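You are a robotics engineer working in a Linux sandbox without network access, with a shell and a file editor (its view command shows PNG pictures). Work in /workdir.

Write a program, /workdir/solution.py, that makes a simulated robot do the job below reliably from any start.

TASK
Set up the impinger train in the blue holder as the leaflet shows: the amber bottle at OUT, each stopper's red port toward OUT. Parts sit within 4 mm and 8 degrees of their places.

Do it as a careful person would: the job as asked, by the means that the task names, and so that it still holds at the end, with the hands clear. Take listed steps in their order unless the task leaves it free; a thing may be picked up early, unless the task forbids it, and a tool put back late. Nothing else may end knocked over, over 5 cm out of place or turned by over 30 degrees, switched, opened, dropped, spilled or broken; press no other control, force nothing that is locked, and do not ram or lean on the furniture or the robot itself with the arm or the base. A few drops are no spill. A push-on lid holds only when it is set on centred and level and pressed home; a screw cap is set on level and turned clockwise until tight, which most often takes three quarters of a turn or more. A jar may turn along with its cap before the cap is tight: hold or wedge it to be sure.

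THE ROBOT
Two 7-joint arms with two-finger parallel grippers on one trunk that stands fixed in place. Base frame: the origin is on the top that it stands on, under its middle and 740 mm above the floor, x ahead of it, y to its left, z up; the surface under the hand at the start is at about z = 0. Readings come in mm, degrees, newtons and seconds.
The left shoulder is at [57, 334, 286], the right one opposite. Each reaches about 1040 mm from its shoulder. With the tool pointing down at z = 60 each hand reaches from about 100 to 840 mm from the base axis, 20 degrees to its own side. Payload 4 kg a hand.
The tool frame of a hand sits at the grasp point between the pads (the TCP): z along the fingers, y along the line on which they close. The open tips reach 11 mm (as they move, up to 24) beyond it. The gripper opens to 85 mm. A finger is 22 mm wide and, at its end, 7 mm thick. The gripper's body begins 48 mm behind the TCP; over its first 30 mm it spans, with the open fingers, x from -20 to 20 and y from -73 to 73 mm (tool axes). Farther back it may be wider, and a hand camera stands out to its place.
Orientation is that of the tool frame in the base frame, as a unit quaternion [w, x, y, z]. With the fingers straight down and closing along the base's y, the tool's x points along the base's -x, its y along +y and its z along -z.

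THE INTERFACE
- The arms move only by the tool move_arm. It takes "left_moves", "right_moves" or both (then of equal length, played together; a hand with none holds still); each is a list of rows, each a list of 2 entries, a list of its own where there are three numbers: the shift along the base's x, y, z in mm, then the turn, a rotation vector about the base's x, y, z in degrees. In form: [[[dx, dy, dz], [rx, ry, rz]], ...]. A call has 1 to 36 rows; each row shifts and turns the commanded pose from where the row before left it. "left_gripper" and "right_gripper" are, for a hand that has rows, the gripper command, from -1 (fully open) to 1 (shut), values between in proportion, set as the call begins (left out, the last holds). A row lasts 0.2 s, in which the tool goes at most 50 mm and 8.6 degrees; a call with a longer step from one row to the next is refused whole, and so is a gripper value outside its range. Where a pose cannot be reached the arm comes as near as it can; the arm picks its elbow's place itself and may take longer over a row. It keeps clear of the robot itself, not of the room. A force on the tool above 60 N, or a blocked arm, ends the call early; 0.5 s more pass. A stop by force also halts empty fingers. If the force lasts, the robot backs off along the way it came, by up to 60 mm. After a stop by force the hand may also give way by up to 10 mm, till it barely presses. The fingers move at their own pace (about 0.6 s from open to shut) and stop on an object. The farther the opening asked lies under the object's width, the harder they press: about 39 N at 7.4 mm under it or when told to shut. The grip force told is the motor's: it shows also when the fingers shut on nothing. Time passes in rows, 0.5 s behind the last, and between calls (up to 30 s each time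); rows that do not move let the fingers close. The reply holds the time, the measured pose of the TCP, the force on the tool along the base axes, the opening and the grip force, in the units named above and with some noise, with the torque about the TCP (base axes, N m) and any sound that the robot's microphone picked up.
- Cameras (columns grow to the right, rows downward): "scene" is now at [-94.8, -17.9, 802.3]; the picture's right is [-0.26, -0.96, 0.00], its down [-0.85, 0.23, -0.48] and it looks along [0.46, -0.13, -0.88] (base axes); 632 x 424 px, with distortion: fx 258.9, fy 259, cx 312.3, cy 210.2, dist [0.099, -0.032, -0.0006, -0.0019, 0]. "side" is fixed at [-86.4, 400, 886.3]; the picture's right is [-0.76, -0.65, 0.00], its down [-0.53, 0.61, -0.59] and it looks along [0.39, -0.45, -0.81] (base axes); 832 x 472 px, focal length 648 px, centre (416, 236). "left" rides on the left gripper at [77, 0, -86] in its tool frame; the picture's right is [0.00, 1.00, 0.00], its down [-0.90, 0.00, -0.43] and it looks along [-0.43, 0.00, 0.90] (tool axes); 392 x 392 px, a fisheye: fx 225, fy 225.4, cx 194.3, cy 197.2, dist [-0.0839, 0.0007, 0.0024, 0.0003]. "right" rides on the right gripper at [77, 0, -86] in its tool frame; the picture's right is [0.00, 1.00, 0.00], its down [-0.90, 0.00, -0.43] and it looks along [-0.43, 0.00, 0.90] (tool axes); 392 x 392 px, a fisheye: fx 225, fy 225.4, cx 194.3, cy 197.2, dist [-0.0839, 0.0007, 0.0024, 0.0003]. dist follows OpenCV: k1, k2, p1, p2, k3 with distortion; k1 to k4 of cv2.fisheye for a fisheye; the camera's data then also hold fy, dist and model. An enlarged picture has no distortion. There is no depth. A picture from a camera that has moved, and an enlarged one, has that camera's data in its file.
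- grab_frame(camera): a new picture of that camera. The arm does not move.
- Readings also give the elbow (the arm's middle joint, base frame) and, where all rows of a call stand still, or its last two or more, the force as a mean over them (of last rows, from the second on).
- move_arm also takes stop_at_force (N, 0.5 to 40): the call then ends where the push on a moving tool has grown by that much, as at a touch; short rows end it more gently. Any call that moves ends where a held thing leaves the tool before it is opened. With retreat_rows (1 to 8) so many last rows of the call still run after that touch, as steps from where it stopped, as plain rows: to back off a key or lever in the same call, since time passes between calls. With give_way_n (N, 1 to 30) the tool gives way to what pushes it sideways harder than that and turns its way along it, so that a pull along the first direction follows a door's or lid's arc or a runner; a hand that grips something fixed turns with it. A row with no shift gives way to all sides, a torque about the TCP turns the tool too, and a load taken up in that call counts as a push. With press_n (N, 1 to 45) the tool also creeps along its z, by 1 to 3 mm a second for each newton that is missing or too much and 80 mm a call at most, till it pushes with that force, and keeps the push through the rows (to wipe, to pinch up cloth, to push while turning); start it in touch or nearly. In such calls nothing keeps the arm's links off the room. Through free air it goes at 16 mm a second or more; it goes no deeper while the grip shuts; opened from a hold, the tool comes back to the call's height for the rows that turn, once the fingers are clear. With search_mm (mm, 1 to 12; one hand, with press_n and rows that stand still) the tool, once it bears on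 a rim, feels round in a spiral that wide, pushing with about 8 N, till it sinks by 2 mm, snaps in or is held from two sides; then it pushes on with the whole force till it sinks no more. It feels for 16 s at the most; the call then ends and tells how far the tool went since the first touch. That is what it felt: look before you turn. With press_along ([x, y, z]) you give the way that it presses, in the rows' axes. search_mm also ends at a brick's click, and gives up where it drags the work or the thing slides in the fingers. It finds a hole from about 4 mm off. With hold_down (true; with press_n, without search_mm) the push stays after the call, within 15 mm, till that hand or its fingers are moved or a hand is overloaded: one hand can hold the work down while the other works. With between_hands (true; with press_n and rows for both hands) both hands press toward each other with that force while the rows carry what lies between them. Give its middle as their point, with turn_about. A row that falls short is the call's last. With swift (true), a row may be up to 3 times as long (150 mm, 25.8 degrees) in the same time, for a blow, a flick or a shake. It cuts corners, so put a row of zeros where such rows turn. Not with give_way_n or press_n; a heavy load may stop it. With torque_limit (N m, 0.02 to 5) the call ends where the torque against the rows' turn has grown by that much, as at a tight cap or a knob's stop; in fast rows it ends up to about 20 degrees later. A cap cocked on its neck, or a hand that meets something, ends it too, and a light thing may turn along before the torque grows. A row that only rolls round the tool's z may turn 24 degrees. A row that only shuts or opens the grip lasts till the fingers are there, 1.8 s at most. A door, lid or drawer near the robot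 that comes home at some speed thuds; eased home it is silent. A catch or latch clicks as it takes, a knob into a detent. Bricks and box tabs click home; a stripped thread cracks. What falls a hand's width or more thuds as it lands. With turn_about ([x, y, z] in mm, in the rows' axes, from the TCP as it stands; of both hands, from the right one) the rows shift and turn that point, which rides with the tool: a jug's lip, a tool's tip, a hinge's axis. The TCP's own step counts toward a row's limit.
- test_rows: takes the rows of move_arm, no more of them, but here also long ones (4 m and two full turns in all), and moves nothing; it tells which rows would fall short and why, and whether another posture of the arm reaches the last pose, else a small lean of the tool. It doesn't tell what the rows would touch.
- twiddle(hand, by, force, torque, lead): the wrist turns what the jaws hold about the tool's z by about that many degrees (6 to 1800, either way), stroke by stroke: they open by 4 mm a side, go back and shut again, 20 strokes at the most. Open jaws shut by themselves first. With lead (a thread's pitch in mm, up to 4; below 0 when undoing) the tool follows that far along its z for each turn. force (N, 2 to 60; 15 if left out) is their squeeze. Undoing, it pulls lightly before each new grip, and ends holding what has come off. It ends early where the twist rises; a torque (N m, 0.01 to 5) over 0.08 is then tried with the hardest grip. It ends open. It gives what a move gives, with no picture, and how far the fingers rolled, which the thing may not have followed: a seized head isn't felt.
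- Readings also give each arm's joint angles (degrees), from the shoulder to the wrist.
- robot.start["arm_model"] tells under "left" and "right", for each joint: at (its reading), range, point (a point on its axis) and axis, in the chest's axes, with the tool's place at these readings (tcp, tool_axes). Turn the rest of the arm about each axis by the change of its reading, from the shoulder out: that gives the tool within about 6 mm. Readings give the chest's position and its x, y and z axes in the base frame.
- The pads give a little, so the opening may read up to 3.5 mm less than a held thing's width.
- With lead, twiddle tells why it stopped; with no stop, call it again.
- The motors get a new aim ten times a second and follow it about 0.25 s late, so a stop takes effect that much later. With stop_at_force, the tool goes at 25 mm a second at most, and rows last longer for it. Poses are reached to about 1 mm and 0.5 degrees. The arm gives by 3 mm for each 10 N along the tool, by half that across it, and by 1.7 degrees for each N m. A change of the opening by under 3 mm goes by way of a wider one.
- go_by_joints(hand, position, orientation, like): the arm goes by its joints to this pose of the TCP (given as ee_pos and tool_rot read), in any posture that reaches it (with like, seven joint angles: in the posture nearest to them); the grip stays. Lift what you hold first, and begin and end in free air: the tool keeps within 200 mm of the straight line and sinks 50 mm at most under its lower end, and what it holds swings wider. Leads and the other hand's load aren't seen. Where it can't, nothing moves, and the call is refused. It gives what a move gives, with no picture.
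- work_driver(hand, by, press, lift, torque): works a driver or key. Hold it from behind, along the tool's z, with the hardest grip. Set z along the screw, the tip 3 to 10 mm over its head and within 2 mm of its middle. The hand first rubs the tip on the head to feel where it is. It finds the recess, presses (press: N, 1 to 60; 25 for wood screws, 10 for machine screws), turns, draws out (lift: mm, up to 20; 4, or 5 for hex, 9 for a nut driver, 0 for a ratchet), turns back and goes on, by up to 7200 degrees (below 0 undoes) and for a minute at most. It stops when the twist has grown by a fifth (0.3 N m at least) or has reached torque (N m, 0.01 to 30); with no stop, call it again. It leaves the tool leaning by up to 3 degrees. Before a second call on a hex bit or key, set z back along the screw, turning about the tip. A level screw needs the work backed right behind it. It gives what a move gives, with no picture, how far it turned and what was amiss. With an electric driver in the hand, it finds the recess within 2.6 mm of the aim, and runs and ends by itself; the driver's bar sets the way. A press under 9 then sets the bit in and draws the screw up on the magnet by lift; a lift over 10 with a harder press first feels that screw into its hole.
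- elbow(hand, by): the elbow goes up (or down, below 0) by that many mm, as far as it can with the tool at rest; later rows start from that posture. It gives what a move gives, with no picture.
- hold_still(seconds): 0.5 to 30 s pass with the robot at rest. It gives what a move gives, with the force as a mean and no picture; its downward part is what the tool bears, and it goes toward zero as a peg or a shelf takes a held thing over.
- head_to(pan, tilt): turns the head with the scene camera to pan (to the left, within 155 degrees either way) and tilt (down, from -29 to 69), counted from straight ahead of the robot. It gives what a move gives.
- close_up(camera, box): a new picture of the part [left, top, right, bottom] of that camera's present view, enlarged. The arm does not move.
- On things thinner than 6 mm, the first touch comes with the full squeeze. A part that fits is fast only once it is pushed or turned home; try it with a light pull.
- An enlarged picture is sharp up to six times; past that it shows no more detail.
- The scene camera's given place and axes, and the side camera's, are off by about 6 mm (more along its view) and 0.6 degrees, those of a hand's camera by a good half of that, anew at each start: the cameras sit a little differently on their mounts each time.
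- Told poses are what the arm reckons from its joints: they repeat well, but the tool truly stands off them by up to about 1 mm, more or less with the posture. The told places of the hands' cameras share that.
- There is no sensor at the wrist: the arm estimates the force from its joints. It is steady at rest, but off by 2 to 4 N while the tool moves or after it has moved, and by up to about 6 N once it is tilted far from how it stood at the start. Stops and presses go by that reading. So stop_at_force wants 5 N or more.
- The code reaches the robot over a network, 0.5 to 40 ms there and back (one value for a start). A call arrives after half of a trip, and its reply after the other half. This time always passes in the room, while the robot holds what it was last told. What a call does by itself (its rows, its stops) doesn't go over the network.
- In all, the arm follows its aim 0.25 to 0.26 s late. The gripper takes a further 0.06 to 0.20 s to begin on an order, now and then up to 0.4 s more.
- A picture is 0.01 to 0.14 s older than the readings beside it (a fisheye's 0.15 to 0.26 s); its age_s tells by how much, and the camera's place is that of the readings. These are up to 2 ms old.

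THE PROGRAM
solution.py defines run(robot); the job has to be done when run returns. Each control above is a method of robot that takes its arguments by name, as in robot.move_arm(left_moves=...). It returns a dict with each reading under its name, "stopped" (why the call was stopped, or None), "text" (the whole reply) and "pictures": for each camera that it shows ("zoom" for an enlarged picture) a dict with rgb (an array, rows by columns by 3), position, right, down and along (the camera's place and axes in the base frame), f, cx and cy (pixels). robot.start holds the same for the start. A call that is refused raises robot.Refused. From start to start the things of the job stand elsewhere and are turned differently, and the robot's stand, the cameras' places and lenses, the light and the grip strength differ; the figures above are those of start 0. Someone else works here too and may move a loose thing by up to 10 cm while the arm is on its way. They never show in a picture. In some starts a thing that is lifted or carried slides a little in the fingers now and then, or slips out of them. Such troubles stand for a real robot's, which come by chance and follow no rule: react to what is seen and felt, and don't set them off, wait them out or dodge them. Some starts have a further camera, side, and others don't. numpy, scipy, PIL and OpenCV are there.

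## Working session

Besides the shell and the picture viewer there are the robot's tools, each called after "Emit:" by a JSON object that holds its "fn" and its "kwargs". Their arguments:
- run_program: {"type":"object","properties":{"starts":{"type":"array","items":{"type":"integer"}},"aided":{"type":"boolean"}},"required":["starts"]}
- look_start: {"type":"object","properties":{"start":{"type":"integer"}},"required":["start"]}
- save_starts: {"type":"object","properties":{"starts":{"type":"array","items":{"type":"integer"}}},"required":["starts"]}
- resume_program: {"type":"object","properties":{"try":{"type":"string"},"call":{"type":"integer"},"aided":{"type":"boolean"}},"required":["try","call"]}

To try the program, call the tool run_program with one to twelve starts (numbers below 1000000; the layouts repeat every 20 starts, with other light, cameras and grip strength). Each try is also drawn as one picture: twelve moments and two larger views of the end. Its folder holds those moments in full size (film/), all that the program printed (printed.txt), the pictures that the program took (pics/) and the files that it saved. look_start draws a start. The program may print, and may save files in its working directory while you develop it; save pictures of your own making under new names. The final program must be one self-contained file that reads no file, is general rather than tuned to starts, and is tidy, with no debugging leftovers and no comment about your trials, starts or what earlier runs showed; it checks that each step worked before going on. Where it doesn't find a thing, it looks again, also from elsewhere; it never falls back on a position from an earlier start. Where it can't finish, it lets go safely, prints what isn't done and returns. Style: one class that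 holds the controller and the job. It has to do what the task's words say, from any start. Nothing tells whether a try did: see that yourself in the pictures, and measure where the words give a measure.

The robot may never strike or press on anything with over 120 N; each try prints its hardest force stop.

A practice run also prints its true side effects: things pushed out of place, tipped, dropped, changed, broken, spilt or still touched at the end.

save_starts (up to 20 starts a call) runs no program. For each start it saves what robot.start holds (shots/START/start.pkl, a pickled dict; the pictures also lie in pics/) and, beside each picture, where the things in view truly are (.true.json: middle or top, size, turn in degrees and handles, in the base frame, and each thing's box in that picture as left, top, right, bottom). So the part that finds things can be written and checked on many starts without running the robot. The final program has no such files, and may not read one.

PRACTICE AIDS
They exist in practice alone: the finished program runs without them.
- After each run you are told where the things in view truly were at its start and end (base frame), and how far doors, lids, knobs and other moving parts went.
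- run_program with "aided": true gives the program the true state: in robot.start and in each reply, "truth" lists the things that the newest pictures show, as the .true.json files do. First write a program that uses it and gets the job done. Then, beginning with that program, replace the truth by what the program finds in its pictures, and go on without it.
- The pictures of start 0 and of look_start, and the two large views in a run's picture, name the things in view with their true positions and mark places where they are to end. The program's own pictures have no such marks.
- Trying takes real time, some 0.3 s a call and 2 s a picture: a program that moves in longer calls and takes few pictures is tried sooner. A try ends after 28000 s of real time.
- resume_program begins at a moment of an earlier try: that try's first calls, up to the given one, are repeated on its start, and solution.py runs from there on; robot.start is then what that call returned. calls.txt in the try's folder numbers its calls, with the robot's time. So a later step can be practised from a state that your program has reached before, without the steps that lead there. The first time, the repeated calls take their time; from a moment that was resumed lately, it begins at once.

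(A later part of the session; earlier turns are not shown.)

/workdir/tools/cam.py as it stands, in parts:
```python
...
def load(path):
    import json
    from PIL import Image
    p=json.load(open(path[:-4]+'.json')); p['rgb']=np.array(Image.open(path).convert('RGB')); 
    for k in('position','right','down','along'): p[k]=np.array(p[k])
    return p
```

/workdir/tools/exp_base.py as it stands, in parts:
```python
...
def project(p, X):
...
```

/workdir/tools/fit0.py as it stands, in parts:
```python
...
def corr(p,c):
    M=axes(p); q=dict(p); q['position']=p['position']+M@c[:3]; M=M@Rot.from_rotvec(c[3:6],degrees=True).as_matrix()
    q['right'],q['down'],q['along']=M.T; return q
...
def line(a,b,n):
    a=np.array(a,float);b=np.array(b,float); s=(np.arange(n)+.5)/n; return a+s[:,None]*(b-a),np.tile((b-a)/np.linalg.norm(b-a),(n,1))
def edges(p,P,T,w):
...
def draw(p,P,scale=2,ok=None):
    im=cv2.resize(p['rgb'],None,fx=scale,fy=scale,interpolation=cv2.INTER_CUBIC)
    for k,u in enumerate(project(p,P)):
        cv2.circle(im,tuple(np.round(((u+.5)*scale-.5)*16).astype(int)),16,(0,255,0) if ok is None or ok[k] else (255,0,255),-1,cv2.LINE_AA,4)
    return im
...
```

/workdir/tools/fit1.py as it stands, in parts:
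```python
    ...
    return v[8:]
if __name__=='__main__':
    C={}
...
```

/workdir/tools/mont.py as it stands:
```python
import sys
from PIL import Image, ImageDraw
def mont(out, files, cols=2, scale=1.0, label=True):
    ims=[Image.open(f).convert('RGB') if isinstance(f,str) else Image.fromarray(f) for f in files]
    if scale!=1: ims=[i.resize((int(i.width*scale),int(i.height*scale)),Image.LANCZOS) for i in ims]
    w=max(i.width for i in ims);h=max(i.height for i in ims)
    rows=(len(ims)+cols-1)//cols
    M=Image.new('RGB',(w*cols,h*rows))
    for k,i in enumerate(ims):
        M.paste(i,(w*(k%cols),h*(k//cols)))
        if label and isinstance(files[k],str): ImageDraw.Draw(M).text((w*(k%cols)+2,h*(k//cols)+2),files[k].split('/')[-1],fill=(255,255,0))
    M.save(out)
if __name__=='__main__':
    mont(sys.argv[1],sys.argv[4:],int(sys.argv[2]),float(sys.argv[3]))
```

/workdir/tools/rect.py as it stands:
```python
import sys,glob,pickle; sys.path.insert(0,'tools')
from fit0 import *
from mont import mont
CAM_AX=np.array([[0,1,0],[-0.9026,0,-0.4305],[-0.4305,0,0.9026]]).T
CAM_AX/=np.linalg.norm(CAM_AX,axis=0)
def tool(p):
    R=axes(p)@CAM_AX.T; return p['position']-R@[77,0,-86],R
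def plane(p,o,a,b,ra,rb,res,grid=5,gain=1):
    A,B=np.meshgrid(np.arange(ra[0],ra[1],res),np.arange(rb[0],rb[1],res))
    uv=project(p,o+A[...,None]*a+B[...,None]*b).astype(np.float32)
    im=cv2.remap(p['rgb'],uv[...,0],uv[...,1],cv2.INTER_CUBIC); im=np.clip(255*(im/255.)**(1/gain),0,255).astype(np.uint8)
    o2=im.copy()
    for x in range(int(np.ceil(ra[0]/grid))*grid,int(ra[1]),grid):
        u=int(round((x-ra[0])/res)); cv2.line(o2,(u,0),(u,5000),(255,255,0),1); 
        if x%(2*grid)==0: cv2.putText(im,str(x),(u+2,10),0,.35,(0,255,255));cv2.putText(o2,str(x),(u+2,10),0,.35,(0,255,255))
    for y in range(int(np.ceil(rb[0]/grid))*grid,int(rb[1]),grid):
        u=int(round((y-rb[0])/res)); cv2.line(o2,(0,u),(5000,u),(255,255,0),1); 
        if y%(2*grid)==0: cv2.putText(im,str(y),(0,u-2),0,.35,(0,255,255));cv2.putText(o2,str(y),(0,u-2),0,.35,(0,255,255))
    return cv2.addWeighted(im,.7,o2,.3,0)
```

View /workdir/tmp/a.png

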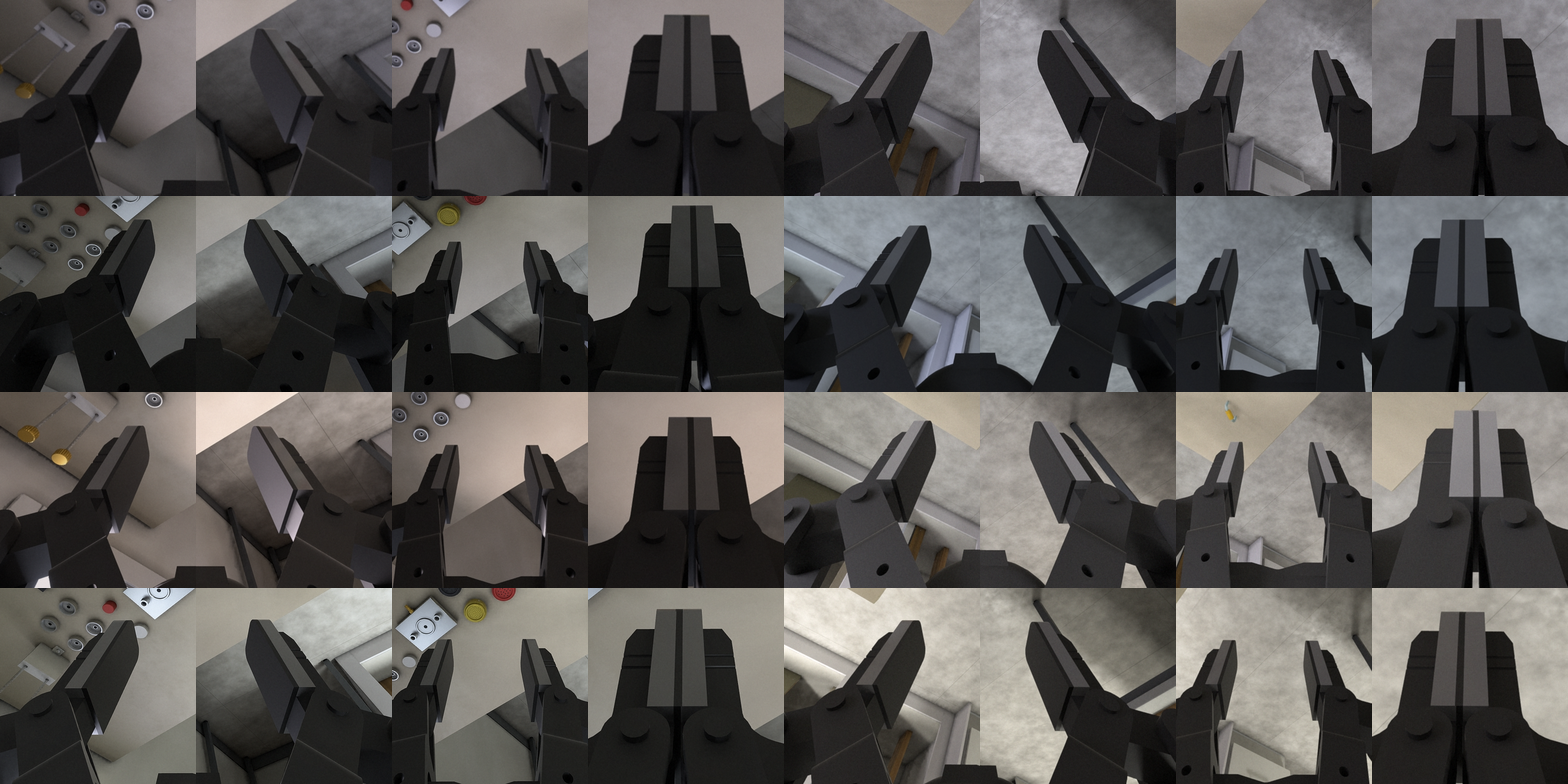

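```bash
cd /workdir; cat > tools/padfit.py <<'EOF'
import sys,glob,pickle; sys.path.insert(0,'tools')
from rect import *
np.set_printoptions(suppress=True,linewidth=200,precision=2)
def reach(w): return np.sqrt(57.49**2-(w/2-5.7)**2)-33.0
def field(p,blur):
    im=np.sqrt(cv2.GaussianBlur(p['rgb'].astype(np.float32),(0,0),1.0)+4)
    gx=cv2.Sobel(im,-1,1,0)/8;gy=cv2.Sobel(im,-1,0,1)/8
    a=(gx*gx-gy*gy).sum(2);b=(2*gx*gy).sum(2);m=(gx*gx+gy*gy).sum(2)
    V=np.dstack([a,b])/(m+.08**2)[...,None]
    return cv2.GaussianBlur(V,(0,0),blur)
def pads(w,g,k):
    xa,xb,ya,yb,top,tip,yc,xc,ztop2,corner=g[:10]; tilt,dz,dy=g[10+3*k:13+3*k]
    r=reach(w)+dz; L=[]
    for s in(-1,1):
        def pt(x,y,z): return (x,s*(w/2+dy+y+tilt*(z+18)/57.3),r+z)
        L+=[line(pt(xa,ya,top+2),pt(xa,ya,-6),14),line(pt(xa,yb,top+2),pt(xa,yb,-6),14),line(pt(xa,ya+1,top),pt(xa,yb-1,top),6)]
        if w>30: L+=[line(pt(-xb,0,-33),pt(-xb,0,-6),14),line(pt(-5,0,tip),pt(5,0,tip),8)]
        L+=[line(pt(xa-1.5,ya+1,corner),pt(xa-1.5,yb-1,corner),6)]
        if w<30: L+=[line(pt(xc,yc,-27),pt(xc,yc,-14),8)]
    return np.vstack([a for a,b in L]),np.vstack([b for a,b in L])
def intool(p):
    q=dict(p); q['position']=np.array([77,0,-86.]); q['right'],q['down'],q['along']=CAM_AX.T; return q
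g=np.r_[11,11,1.5,6.5,-36,0,12.5,7.5,0,-.8,np.zeros(9)]
if __name__=='__main__':
    data=[]
    for st in range(10):
        T=pickle.load(open(f'runs/006_start{st}/tags.pkl','rb'))
        for h in('left','right'):
            pics=[(intool(t[2]),t[3][h+'_width'],{'pad85':0,'pad40':1,'pad0':2}[t[0]]) for t in T if t[0].startswith('pad') and t[1]==h]
            S=np.stack(np.meshgrid(np.arange(-7,7.1,.5),np.arange(-7,7.1,.5),np.arange(-14,14.1,1.5),indexing='ij'),-1).reshape(-1,3); sc=0
            for p,w,k in pics:
                P,Tn=pads(w,g,k); uv=project(p,P); t=project(p,P+.1*Tn)-uv; a=np.arctan2(t[:,1],t[:,0])+np.pi/2
                ok=(uv>30).all(1)&(uv<362).all(1)
                V=field(p,2.5); u=project(p,P[None,ok]-(S@CAM_AX.T)[:,None]).round().astype(int).clip(0,391)
                v=V[u[...,1],u[...,0]]; sc=sc+(v[...,0]*np.cos(2*a[ok])+v[...,1]*np.sin(2*a[ok])).mean(1)
            data.append([st,h,pics,np.r_[S[sc.argmax()],0,0,0]])
    for it,w in enumerate((6,4,3,3,2,2,2)):
        obs=[]
        for d in data:
            o=[edges(corr(p,d[3]),*pads(wd,g,k),w) for p,wd,k in d[2]]; obs.append(o)
        def res1(c,g,d,o):
            return np.concatenate([(((project(corr(p,c),pads(wd,g,k)[0])-e)*n).sum(1))[ok] for (p,wd,k),(e,n,ok) in zip(d[2],o)]+[c/[3,3,4,.3,.3,.3]])
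        # joint Gauss-Newton
        N=len(data); G=len(g); A=np.zeros((6*N+G,)*2); b=np.zeros(6*N+G); allr=[]
        for i,(d,o) in enumerate(zip(data,obs)):
            x=np.r_[d[3],g]; f=lambda x:res1(x[:6],x[6:],d,o); r=f(x); J=np.stack([(f(x+1e-3*e)-r)/1e-3 for e in np.eye(len(x))],1)
            W=1/(1+(r/(w/4))**2)/.5; W[-6:]=1; idx=np.r_[6*i:6*i+6,6*N:6*N+G]; allr.append(r[:-6])
            A[np.ix_(idx,idx)]+=J.T@(W[:,None]*J); b[idx]+=J.T@(W*r)
        sg=np.r_[.05,.5,1,1,2,.01,1,.01,1,1, .5,.3,.01, .5,.3,.2, .5,.01,.2]; g0=np.r_[11,11,1.5,6.5,-36,0,12.5,7.5,0,-.8,np.zeros(9)]
        A[6*N:,6*N:]+=np.diag(1/sg**2); b[6*N:]+=(g-g0)/sg**2
        dx=-np.linalg.solve(A,b)
        for i,d in enumerate(data): d[3]=d[3]+dx[6*i:6*i+6]
        g=g+dx[6*N:]; print(w,g,np.median(abs(np.concatenate(allr))))
    for d,r in zip(data,allr): print(d[0],d[1],d[3],round(np.median(abs(r)),2),len(r))
    print(np.mean([d[3] for d in data],0),np.std([d[3] for d in data],0))
    pickle.dump(({(d[0],d[1]):d[3] for d in data},g),open('tmp/C2.pkl','wb'))
    d=data[1]; mont('tmp/a.png',[draw(corr(dict(p,rgb=(255*(p['rgb']/255)**.6).astype(np.uint8)),d[3]),pads(w,g,k)[0]) for p,w,k in d[2][1:]],3,.7)
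EOF
python3 tools/padfit.py
```

```text
6 [ 11.03  10.99   1.49   6.55 -37.4   -0.    12.85   7.5    0.    -1.41  -0.05   0.09   0.    -0.02   0.1    0.07  -0.18  -0.    -0.37] 1.0402530580759048
4 [ 11.03  10.97   1.52   6.54 -37.43   0.    13.11   7.5    0.    -1.35  -0.05   0.1    0.    -0.04   0.11   0.07  -0.23  -0.    -0.62] 0.21231243386864923
3 [ 11.03  10.97   1.55   6.53 -37.47   0.    13.21   7.5    0.    -1.33  -0.02   0.1   -0.    -0.03   0.11   0.07  -0.11  -0.    -0.72] 0.16381771862506972
3 [ 11.03  10.97   1.55   6.51 -37.48   0.    13.27   7.5    0.    -1.32  -0.01   0.1   -0.    -0.02   0.11   0.07  -0.1   -0.    -0.78] 0.1791843473911221
2 [ 11.02  10.98   1.55   6.52 -37.49   0.    13.3    7.5    0.    -1.32  -0.01   0.1   -0.    -0.02   0.11   0.08  -0.12  -0.    -0.8 ] 0.19325299188495224
2 [ 11.02  10.98   1.54   6.52 -37.49   0.    13.33   7.5    0.    -1.32  -0.02   0.1   -0.    -0.03   0.11   0.08  -0.12  -0.    -0.83] 0.17827405780553884
2 [ 11.02  10.98   1.54   6.53 -37.49   0.    13.35   7.5    0.    -1.32  -0.02   0.1   -0.    -0.03   0.11   0.08  -0.09  -0.    -0.85] 0.16523600369691693
0 left [-0.46  1.74  7.55 -0.01  0.16 -0.34] 0.3 339
0 right [-2.02 -0.33  5.62 -0.33 -0.03  0.23] 0.16 344
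1 left [ 2.28  1.48  2.96 -0.    0.34  0.06] 0.16 342
1 right [-0.69 -2.69 -0.31  0.25  0.02 -0.06] 0.16 344
2 left [-2.06  1.16 -6.39 -0.26  0.15  0.02] 0.19 344
2 right [ 1.51 -0.81 -3.94 -0.11  0.02  0.26] 0.12 344
3 left [ 1.85 -1.47 -5.46 -0.07  0.02  0.02] 0.16 343
3 right [-2.96 -2.74  2.43  0.17 -0.12  0.52] 0.16 344
4 left [ 0.88 -3.85 -5.27 -0.    0.   -0.53] 0.2 344
4 right [-0.14  1.41 -4.97  0.08  0.03 -0.22] 0.14 344
5 left [-1.67 -1.92  0.47  0.05  0.22 -0.19] 0.14 344
5 right [-1.42  0.17 -3.16  0.32  0.04 -0.23] 0.18 344
6 left [ 2.57  0.95 -1.49 -0.05 -0.07 -0.2 ] 0.16 344
6 right [ 0.04 -0.08 -3.69 -0.07  0.12  0.24] 0.13 344
7 left [ 0.18 -1.45  3.53 -0.21  0.23 -0.01] 0.17 344
7 right [-5.04  1.01  3.6  -0.13 -0.24  0.13] 0.21 344
8 left [ 1.49 -0.26  6.18 -0.1   0.19  0.14] 0.16 344
8 right [ 1.84 -1.79  1.91 -0.18  0.05 -0.48] 0.22 344
9 left [-0.73 -0.89  5.13  0.19  0.23 -0.24] 0.16 343
9 right [-2.74  0.41 -0.14 -0.24  0.13 -0.16] 0.1 344
[-0.36 -0.5   0.23 -0.04  0.07 -0.05] [1.97 1.55 4.25 0.17 0.13 0.26]
```

View /workdir/tmp/a.png

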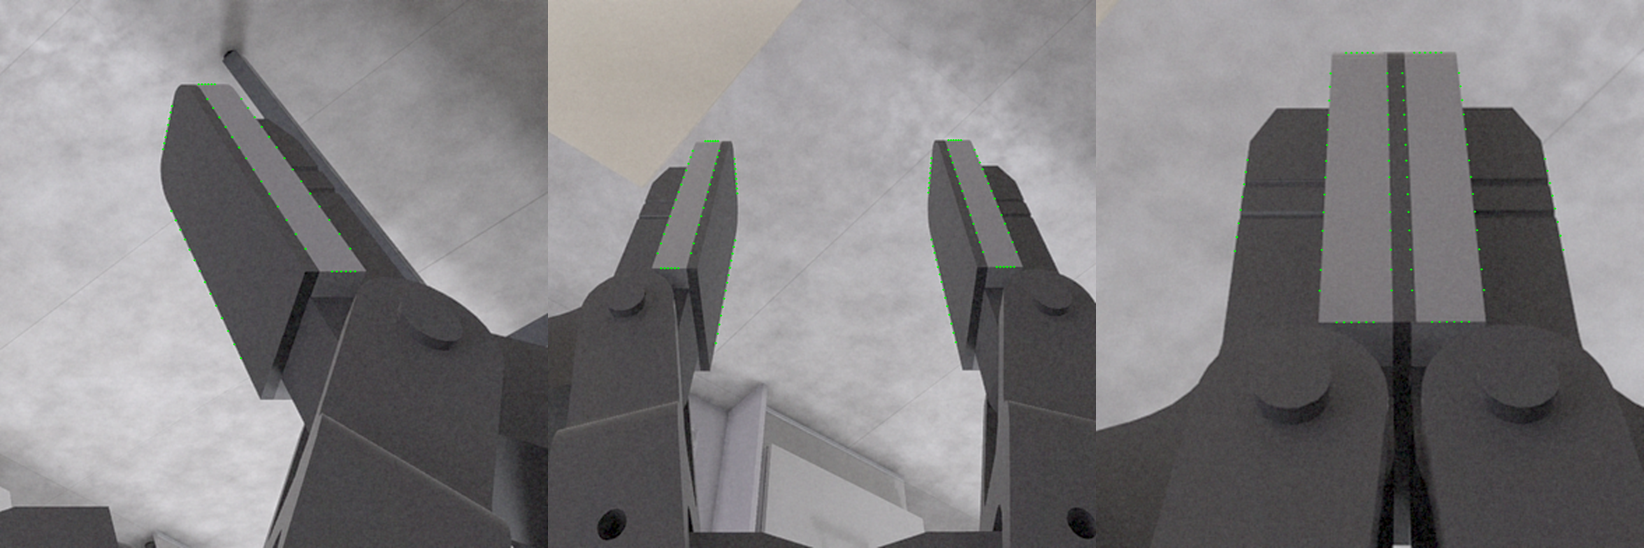

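```bash
cd /workdir; ls; ls tools tmp runs shots; wc -l tools/*.py solution.py
```

```text
pics
runs
shots
solution.py
start0
tmp
tools
runs:
002_start0
003_start0
004_start0
005_start0
005_start20
006_start0
006_start1
006_start2
006_start3
006_start4
006_start5
006_start6
006_start7
006_start8
006_start9

shots:
0
1
10
11
12
13
14
15
16
17
18
19
2
3
4
5
6
7
8
9

tmp:
C.pkl
C2.pkl
a.png
b.png
side0.png
side12.png
side16.png
side4.png
side8.png

tools:
cam.py
exp_base.py
fit0.py
fit1.py
mont.py
padfit.py
rect.py
   26 tools/cam.py
   58 tools/exp_base.py
   55 tools/fit0.py
   33 tools/fit1.py
   14 tools/mont.py
   57 tools/padfit.py
   19 tools/rect.py
  115 solution.py
  377 total
```

```bash
cd /workdir; cat tools/cam.py tools/fit0.py tools/rect.py tools/padfit.py tools/exp_base.py tools/mont.py
```

```text
import numpy as np, cv2
def project(p, X):
    X=np.asarray(X,float); sh=X.shape[:-1]; X=X.reshape(-1,3)-np.asarray(p['position'])
    c=np.stack([X@np.asarray(p['right']),X@np.asarray(p['down']),X@np.asarray(p['along'])],1)
    f=p['f']; fy=p.get('fy',f)
    if p.get('model')=='fisheye':
        r=np.hypot(c[:,0],c[:,1])+1e-9; th=np.arctan2(r,c[:,2]); k=p['dist']
        td=th*(1+k[0]*th**2+k[1]*th**4+k[2]*th**6+k[3]*th**8)
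        x=c[:,0]/r*td;y=c[:,1]/r*td
    else:
        x=c[:,0]/c[:,2];y=c[:,1]/c[:,2]
        if 'dist' in p:
            k1,k2,p1,p2,k3=p['dist']; r2=x*x+y*y; g=1+k1*r2+k2*r2**2+k3*r2**3
            x,y=x*g+2*p1*x*y+p2*(r2+2*x*x), y*g+p1*(r2+2*y*y)+2*p2*x*y
    return np.stack([f*x+p['cx'],fy*y+p['cy']],1).reshape(sh+(2,))
def ortho(p,z,x0,x1,y0,y1,res):
    xs=np.arange(x1,x0,-res); ys=np.arange(y1,y0,-res)
    X,Y=np.meshgrid(xs,ys,indexing='ij')
    uv=project(p,np.stack([X,Y,np.full_like(X,z)],-1)).astype(np.float32)
    return cv2.remap(p['rgb'],uv[...,0],uv[...,1],cv2.INTER_CUBIC)
def load(path):
    import json
    from PIL import Image
    p=json.load(open(path[:-4]+'.json')); p['rgb']=np.array(Image.open(path).convert('RGB')); 
    for k in('position','right','down','along'): p[k]=np.array(p[k])
    return p
import sys,glob; sys.path.insert(0,'tools')
from cam import *
from scipy.spatial.transform import Rotation as Rot
from scipy.optimize import least_squares
from scipy import ndimage as ni
def axes(p):
    M=np.stack([p['right'],p['down'],p['along']],1); u,_,vt=np.linalg.svd(M); return u@vt
def corr(p,c):
    M=axes(p); q=dict(p); q['position']=p['position']+M@c[:3]; M=M@Rot.from_rotvec(c[3:6],degrees=True).as_matrix()
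    q['right'],q['down'],q['along']=M.T; return q
def circle(c,r,n=48):
    a=np.arange(n)*2*np.pi/n; d=np.stack([np.cos(a),np.sin(a),0*a],1); t=np.stack([-np.sin(a),np.cos(a),0*a],1)
    return np.asarray(c)+r*d,t
def line(a,b,n):
    a=np.array(a,float);b=np.array(b,float); s=(np.arange(n)+.5)/n; return a+s[:,None]*(b-a),np.tile((b-a)/np.linalg.norm(b-a),(n,1))
def edges(p,P,T,w):
    uv=project(p,P); t=project(p,P+.1*T)-uv; t/=np.linalg.norm(t,axis=1)[:,None]; n=np.stack([t[:,1],-t[:,0]],1)
    s=np.arange(-w-1,w+1.01,.25); img=p['rgb'].astype(np.float32)
    prof=0
    for k in(-1,0,1):
        g=(uv[:,None]+s[None,:,None]*n[:,None]+k*t[:,None]).astype(np.float32)
        prof=prof+cv2.remap(img,g[...,0],g[...,1],cv2.INTER_CUBIC,borderMode=cv2.BORDER_REPLICATE)/3
    d=np.linalg.norm(ni.gaussian_filter1d(prof,2.5,axis=1,order=1,mode='nearest'),axis=2)*4
    dd=d*np.exp(-.5*(s/w)**2); dd[:,:4]=0;dd[:,-4:]=0
    i=dd.argmax(1).clip(1,len(s)-2); r=np.arange(len(P))
    for _ in range(3):
        i=np.clip(i+(d[r,i+1]>d[r,i]).astype(int)-(d[r,i-1]>d[r,i]),1,len(s)-2)
    a,b,c=d[r,i-1],d[r,i],d[r,i+1]; off=s[i]+.25*np.clip(.5*(a-c)/(a-2*b+c-1e-9),-1,1)
    H,W=img.shape[:2]; ok=(b>3)&(uv[:,0]>3)&(uv[:,0]<W-4)&(uv[:,1]>3)&(uv[:,1]<H-4)
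    return uv+off[:,None]*n,n,ok
def draw(p,P,scale=2,ok=None):
    im=cv2.resize(p['rgb'],None,fx=scale,fy=scale,interpolation=cv2.INTER_CUBIC)
    for k,u in enumerate(project(p,P)):
        cv2.circle(im,tuple(np.round(((u+.5)*scale-.5)*16).astype(int)),16,(0,255,0) if ok is None or ok[k] else (255,0,255),-1,cv2.LINE_AA,4)
    return im
if __name__=='__main__':
    pics=[load(f) for f in sorted(glob.glob('runs/004_start0/pics/*zoom.png'))[:12]]
    def model(v):
        x,y,z,yaw,pitch,r,L,W=v
        parts=[circle([(i-1.5)*pitch,0,0],r) for i in range(4)]
        c=[(-L/2,-W/2,0),(L/2,-W/2,0),(L/2,W/2,0),(-L/2,W/2,0)]
        parts+=[line(c[i],c[(i+1)%4],[40,10][i%2]) for i in range(4)]
        R=Rot.from_euler('z',yaw,degrees=True).as_matrix()
        return np.vstack([a for a,b in parts])@R.T+[x,y,z],np.vstack([b for a,b in parts])@R.T
    np.set_printoptions(suppress=True,linewidth=200); v=np.r_[315,-109,45,-90,63,18.7,253,61,np.zeros(6)]
    for w in(8,6,4,3,2,1.5,1.5):
        P,T=model(v[:8]); obs=[edges(corr(p,v[8:]),P,T,w) for p in pics]
        def res(v):
            P,T=model(v[:8]); return np.concatenate([(((project(corr(p,v[8:]),P)-e)*n).sum(1))[ok] for p,(e,n,ok) in zip(pics,obs)])
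        s=least_squares(res,v,loss='cauchy',f_scale=w/6); v=s.x; print(w,np.round(v,2),np.median(abs(s.fun)))
    for p,(e,n,ok) in zip(pics,obs):
        f=lambda d:(((project(corr(p,v[8:]),P+d)-e)*n).sum(1))[ok]
        s=least_squares(f,np.zeros(3),loss='cauchy',f_scale=.3); print(np.round(s.x,2),np.round(np.median(abs(s.fun)),3))
    from mont import mont
    mont('tmp/a.png',[draw(corr(pics[i],v[8:]),P) for i in(0,3)],2)
import sys,glob,pickle; sys.path.insert(0,'tools')
from fit0 import *
from mont import mont
CAM_AX=np.array([[0,1,0],[-0.9026,0,-0.4305],[-0.4305,0,0.9026]]).T
CAM_AX/=np.linalg.norm(CAM_AX,axis=0)
def tool(p):
    R=axes(p)@CAM_AX.T; return p['position']-R@[77,0,-86],R
def plane(p,o,a,b,ra,rb,res,grid=5,gain=1):
    A,B=np.meshgrid(np.arange(ra[0],ra[1],res),np.arange(rb[0],rb[1],res))
    uv=project(p,o+A[...,None]*a+B[...,None]*b).astype(np.float32)
    im=cv2.remap(p['rgb'],uv[...,0],uv[...,1],cv2.INTER_CUBIC); im=np.clip(255*(im/255.)**(1/gain),0,255).astype(np.uint8)
    o2=im.copy()
    for x in range(int(np.ceil(ra[0]/grid))*grid,int(ra[1]),grid):
        u=int(round((x-ra[0])/res)); cv2.line(o2,(u,0),(u,5000),(255,255,0),1); 
        if x%(2*grid)==0: cv2.putText(im,str(x),(u+2,10),0,.35,(0,255,255));cv2.putText(o2,str(x),(u+2,10),0,.35,(0,255,255))
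    for y in range(int(np.ceil(rb[0]/grid))*grid,int(rb[1]),grid):
        u=int(round((y-rb[0])/res)); cv2.line(o2,(0,u),(5000,u),(255,255,0),1); 
        if y%(2*grid)==0: cv2.putText(im,str(y),(0,u-2),0,.35,(0,255,255));cv2.putText(o2,str(y),(0,u-2),0,.35,(0,255,255))
    return cv2.addWeighted(im,.7,o2,.3,0)
import sys,glob,pickle; sys.path.insert(0,'tools')
from rect import *
np.set_printoptions(suppress=True,linewidth=200,precision=2)
def reach(w): return np.sqrt(57.49**2-(w/2-5.7)**2)-33.0
def field(p,blur):
    im=np.sqrt(cv2.GaussianBlur(p['rgb'].astype(np.float32),(0,0),1.0)+4)
    gx=cv2.Sobel(im,-1,1,0)/8;gy=cv2.Sobel(im,-1,0,1)/8
    a=(gx*gx-gy*gy).sum(2);b=(2*gx*gy).sum(2);m=(gx*gx+gy*gy).sum(2)
    V=np.dstack([a,b])/(m+.08**2)[...,None]
    return cv2.GaussianBlur(V,(0,0),blur)
def pads(w,g,k):
    xa,xb,ya,yb,top,tip,yc,xc,ztop2,corner=g[:10]; tilt,dz,dy=g[10+3*k:13+3*k]
    r=reach(w)+dz; L=[]
    for s in(-1,1):
        def pt(x,y,z): return (x,s*(w/2+dy+y+tilt*(z+18)/57.3),r+z)
        L+=[line(pt(xa,ya,top+2),pt(xa,ya,-6),14),line(pt(xa,yb,top+2),pt(xa,yb,-6),14),line(pt(xa,ya+1,top),pt(xa,yb-1,top),6)]
        if w>30: L+=[line(pt(-xb,0,-33),pt(-xb,0,-6),14),line(pt(-5,0,tip),pt(5,0,tip),8)]
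        L+=[line(pt(xa-1.5,ya+1,corner),pt(xa-1.5,yb-1,corner),6)]
        if w<30: L+=[line(pt(xc,yc,-27),pt(xc,yc,-14),8)]
    return np.vstack([a for a,b in L]),np.vstack([b for a,b in L])
def intool(p):
    q=dict(p); q['position']=np.array([77,0,-86.]); q['right'],q['down'],q['along']=CAM_AX.T; return q
g=np.r_[11,11,1.5,6.5,-36,0,12.5,7.5,0,-.8,np.zeros(9)]
if __name__=='__main__':
    data=[]
    for st in range(10):
        T=pickle.load(open(f'runs/006_start{st}/tags.pkl','rb'))
        for h in('left','right'):
            pics=[(intool(t[2]),t[3][h+'_width'],{'pad85':0,'pad40':1,'pad0':2}[t[0]]) for t in T if t[0].startswith('pad') and t[1]==h]
            S=np.stack(np.meshgrid(np.arange(-7,7.1,.5),np.arange(-7,7.1,.5),np.arange(-14,14.1,1.5),indexing='ij'),-1).reshape(-1,3); sc=0
            for p,w,k in pics:
                P,Tn=pads(w,g,k); uv=project(p,P); t=project(p,P+.1*Tn)-uv; a=np.arctan2(t[:,1],t[:,0])+np.pi/2
                ok=(uv>30).all(1)&(uv<362).all(1)
                V=field(p,2.5); u=project(p,P[None,ok]-(S@CAM_AX.T)[:,None]).round().astype(int).clip(0,391)
                v=V[u[...,1],u[...,0]]; sc=sc+(v[...,0]*np.cos(2*a[ok])+v[...,1]*np.sin(2*a[ok])).mean(1)
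            data.append([st,h,pics,np.r_[S[sc.argmax()],0,0,0]])
    for it,w in enumerate((6,4,3,3,2,2,2)):
        obs=[]
        for d in data:
            o=[edges(corr(p,d[3]),*pads(wd,g,k),w) for p,wd,k in d[2]]; obs.append(o)
        def res1(c,g,d,o):
            return np.concatenate([(((project(corr(p,c),pads(wd,g,k)[0])-e)*n).sum(1))[ok] for (p,wd,k),(e,n,ok) in zip(d[2],o)]+[c/[3,3,4,.3,.3,.3]])
        # joint Gauss-Newton
        N=len(data); G=len(g); A=np.zeros((6*N+G,)*2); b=np.zeros(6*N+G); allr=[]
        for i,(d,o) in enumerate(zip(data,obs)):
            x=np.r_[d[3],g]; f=lambda x:res1(x[:6],x[6:],d,o); r=f(x); J=np.stack([(f(x+1e-3*e)-r)/1e-3 for e in np.eye(len(x))],1)
            W=1/(1+(r/(w/4))**2)/.5; W[-6:]=1; idx=np.r_[6*i:6*i+6,6*N:6*N+G]; allr.append(r[:-6])
            A[np.ix_(idx,idx)]+=J.T@(W[:,None]*J); b[idx]+=J.T@(W*r)
        sg=np.r_[.05,.5,1,1,2,.01,1,.01,1,1, .5,.3,.01, .5,.3,.2, .5,.01,.2]; g0=np.r_[11,11,1.5,6.5,-36,0,12.5,7.5,0,-.8,np.zeros(9)]
        A[6*N:,6*N:]+=np.diag(1/sg**2); b[6*N:]+=(g-g0)/sg**2
        dx=-np.linalg.solve(A,b)
        for i,d in enumerate(data): d[3]=d[3]+dx[6*i:6*i+6]
        g=g+dx[6*N:]; print(w,g,np.median(abs(np.concatenate(allr))))
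    for d,r in zip(data,allr): print(d[0],d[1],d[3],round(np.median(abs(r)),2),len(r))
    print(np.mean([d[3] for d in data],0),np.std([d[3] for d in data],0))
    pickle.dump(({(d[0],d[1]):d[3] for d in data},g),open('tmp/C2.pkl','wb'))
    d=data[1]; mont('tmp/a.png',[draw(corr(dict(p,rgb=(255*(p['rgb']/255)**.6).astype(np.uint8)),d[3]),pads(w,g,k)[0]) for p,w,k in d[2][1:]],3,.7)
import numpy as np, time, pickle
from scipy.spatial.transform import Rotation as Rot
def project(p, X):
    X=np.asarray(X,float); sh=X.shape[:-1]; X=X.reshape(-1,3)-np.asarray(p['position'])
    c=np.stack([X@np.asarray(p['right']),X@np.asarray(p['down']),X@np.asarray(p['along'])],1)
    f=p['f']; fy=p.get('fy',f)
    if p.get('model')=='fisheye':
        r=np.hypot(c[:,0],c[:,1])+1e-9; th=np.arctan2(r,c[:,2]); k=p['dist']
        td=th*(1+k[0]*th**2+k[1]*th**4+k[2]*th**6+k[3]*th**8)
        x=c[:,0]/r*td;y=c[:,1]/r*td
    else:
        x=c[:,0]/c[:,2];y=c[:,1]/c[:,2]
        if 'dist' in p:
            k1,k2,p1,p2,k3=p['dist']; r2=x*x+y*y; g=1+k1*r2+k2*r2**2+k3*r2**3
            x,y=x*g+2*p1*x*y+p2*(r2+2*x*x), y*g+p1*(r2+2*y*y)+2*p2*x*y
    return np.stack([f*x+p['cx'],fy*y+p['cy']],1).reshape(sh+(2,))
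def down(yaw, tilt=0, side=0):
    return (Rot.from_euler('z',yaw,degrees=True)*Rot.from_euler('y',180+tilt,degrees=True)*Rot.from_euler('x',side,degrees=True)).as_matrix()
class E:
    def __init__(s,robot):
        s.r=robot; s.last=robot.start; s.log=[]
        s.lens=dict(robot.start['pictures']) if 'left' in robot.start.get('pictures',{}) else {h:robot.grab_frame(camera=h)['pictures'][h] for h in('left','right')}
    def pose(s,h):
        q=s.last[h+'_tool_rot']; return np.array(s.last[h+'_ee_pos']),Rot.from_quat([q[1],q[2],q[3],q[0]]).as_matrix()
    def call(s,name,**k):
        t=time.time(); r=getattr(s.r,name)(**k); 
        if 'left_ee_pos' in r: s.last=r
        s.log.append((name,k,{a:b for a,b in r.items() if a!='pictures'},time.time()-t))
        return r
    def go(s,h,p=None,R=None,step=40,ang=8,grip=None,settle=1,**k):
        p0,R0=s.pose(h)
        p=p0 if p is None else np.array(p,float); R=R0 if R is None else R
        rv=Rot.from_matrix(R@R0.T).as_rotvec(degrees=True)
        n=max(1,int(np.ceil(max(np.linalg.norm(p-p0)/step,np.linalg.norm(rv)/ang))))
        rows=[[list((p-p0)/n),list(rv/n)]]*n+[[[0,0,0],[0,0,0]]]*settle
        if grip is not None: k[h+'_gripper']=grip
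        for i in range(0,len(rows),36):
            r=s.call('move_arm',**{h+'_moves':rows[i:i+36]},**k)
            if r['stopped']: print('STOP',r['stopped']); break
        p1,R1=s.pose(h)
        print(h,'t',r['t'],'err',np.round(p1-p,1),np.round(Rot.from_matrix(R1@R.T).as_rotvec(degrees=True),1),'q',r[h+'_joint angles'],'F',r[h+'_ft_force'],'w',r[h+'_width'],r[h+'_grip_force'])
        return r
    def cam(s,h):
        p,R=s.pose(h); c=dict(s.lens[h])
        c['position']=p+R@[77,0,-86]; c['right']=R[:,1]; c['down']=R@[-0.9026,0,-0.4305]; c['along']=R@[-0.4305,0,0.9026]
        return c
    def zoom(s,h,X,rad):
        c=s.cam(h) if h in('left','right') else s.lens[h]
        uv=project(c,X); half=rad/np.linalg.norm(X-c['position'])*c['f']
        H,W=c['rgb'].shape[:2]
        box=[max(0,uv[0]-half),max(0,uv[1]-half),min(W,uv[0]+half),min(H,uv[1]+half)]
        r=s.call('close_up',camera=h,box=[float(b) for b in box]); return r
    def save(s):
        pickle.dump(s.log,open('log.pkl','wb'))
        import collections
        d=collections.defaultdict(list)
        for n,k,r,t in s.log: d[n].append(t)
        print({n:(len(v),round(np.mean(v),2)) for n,v in d.items()})
import sys
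from PIL import Image, ImageDraw
def mont(out, files, cols=2, scale=1.0, label=True):
    ims=[Image.open(f).convert('RGB') if isinstance(f,str) else Image.fromarray(f) for f in files]
    if scale!=1: ims=[i.resize((int(i.width*scale),int(i.height*scale)),Image.LANCZOS) for i in ims]
    w=max(i.width for i in ims);h=max(i.height for i in ims)
    rows=(len(ims)+cols-1)//cols
    M=Image.new('RGB',(w*cols,h*rows))
    for k,i in enumerate(ims):
        M.paste(i,(w*(k%cols),h*(k//cols)))
        if label and isinstance(files[k],str): ImageDraw.Draw(M).text((w*(k%cols)+2,h*(k//cols)+2),files[k].split('/')[-1],fill=(255,255,0))
    M.save(out)
if __name__=='__main__':
    mont(sys.argv[1],sys.argv[4:],int(sys.argv[2]),float(sys.argv[3]))
```

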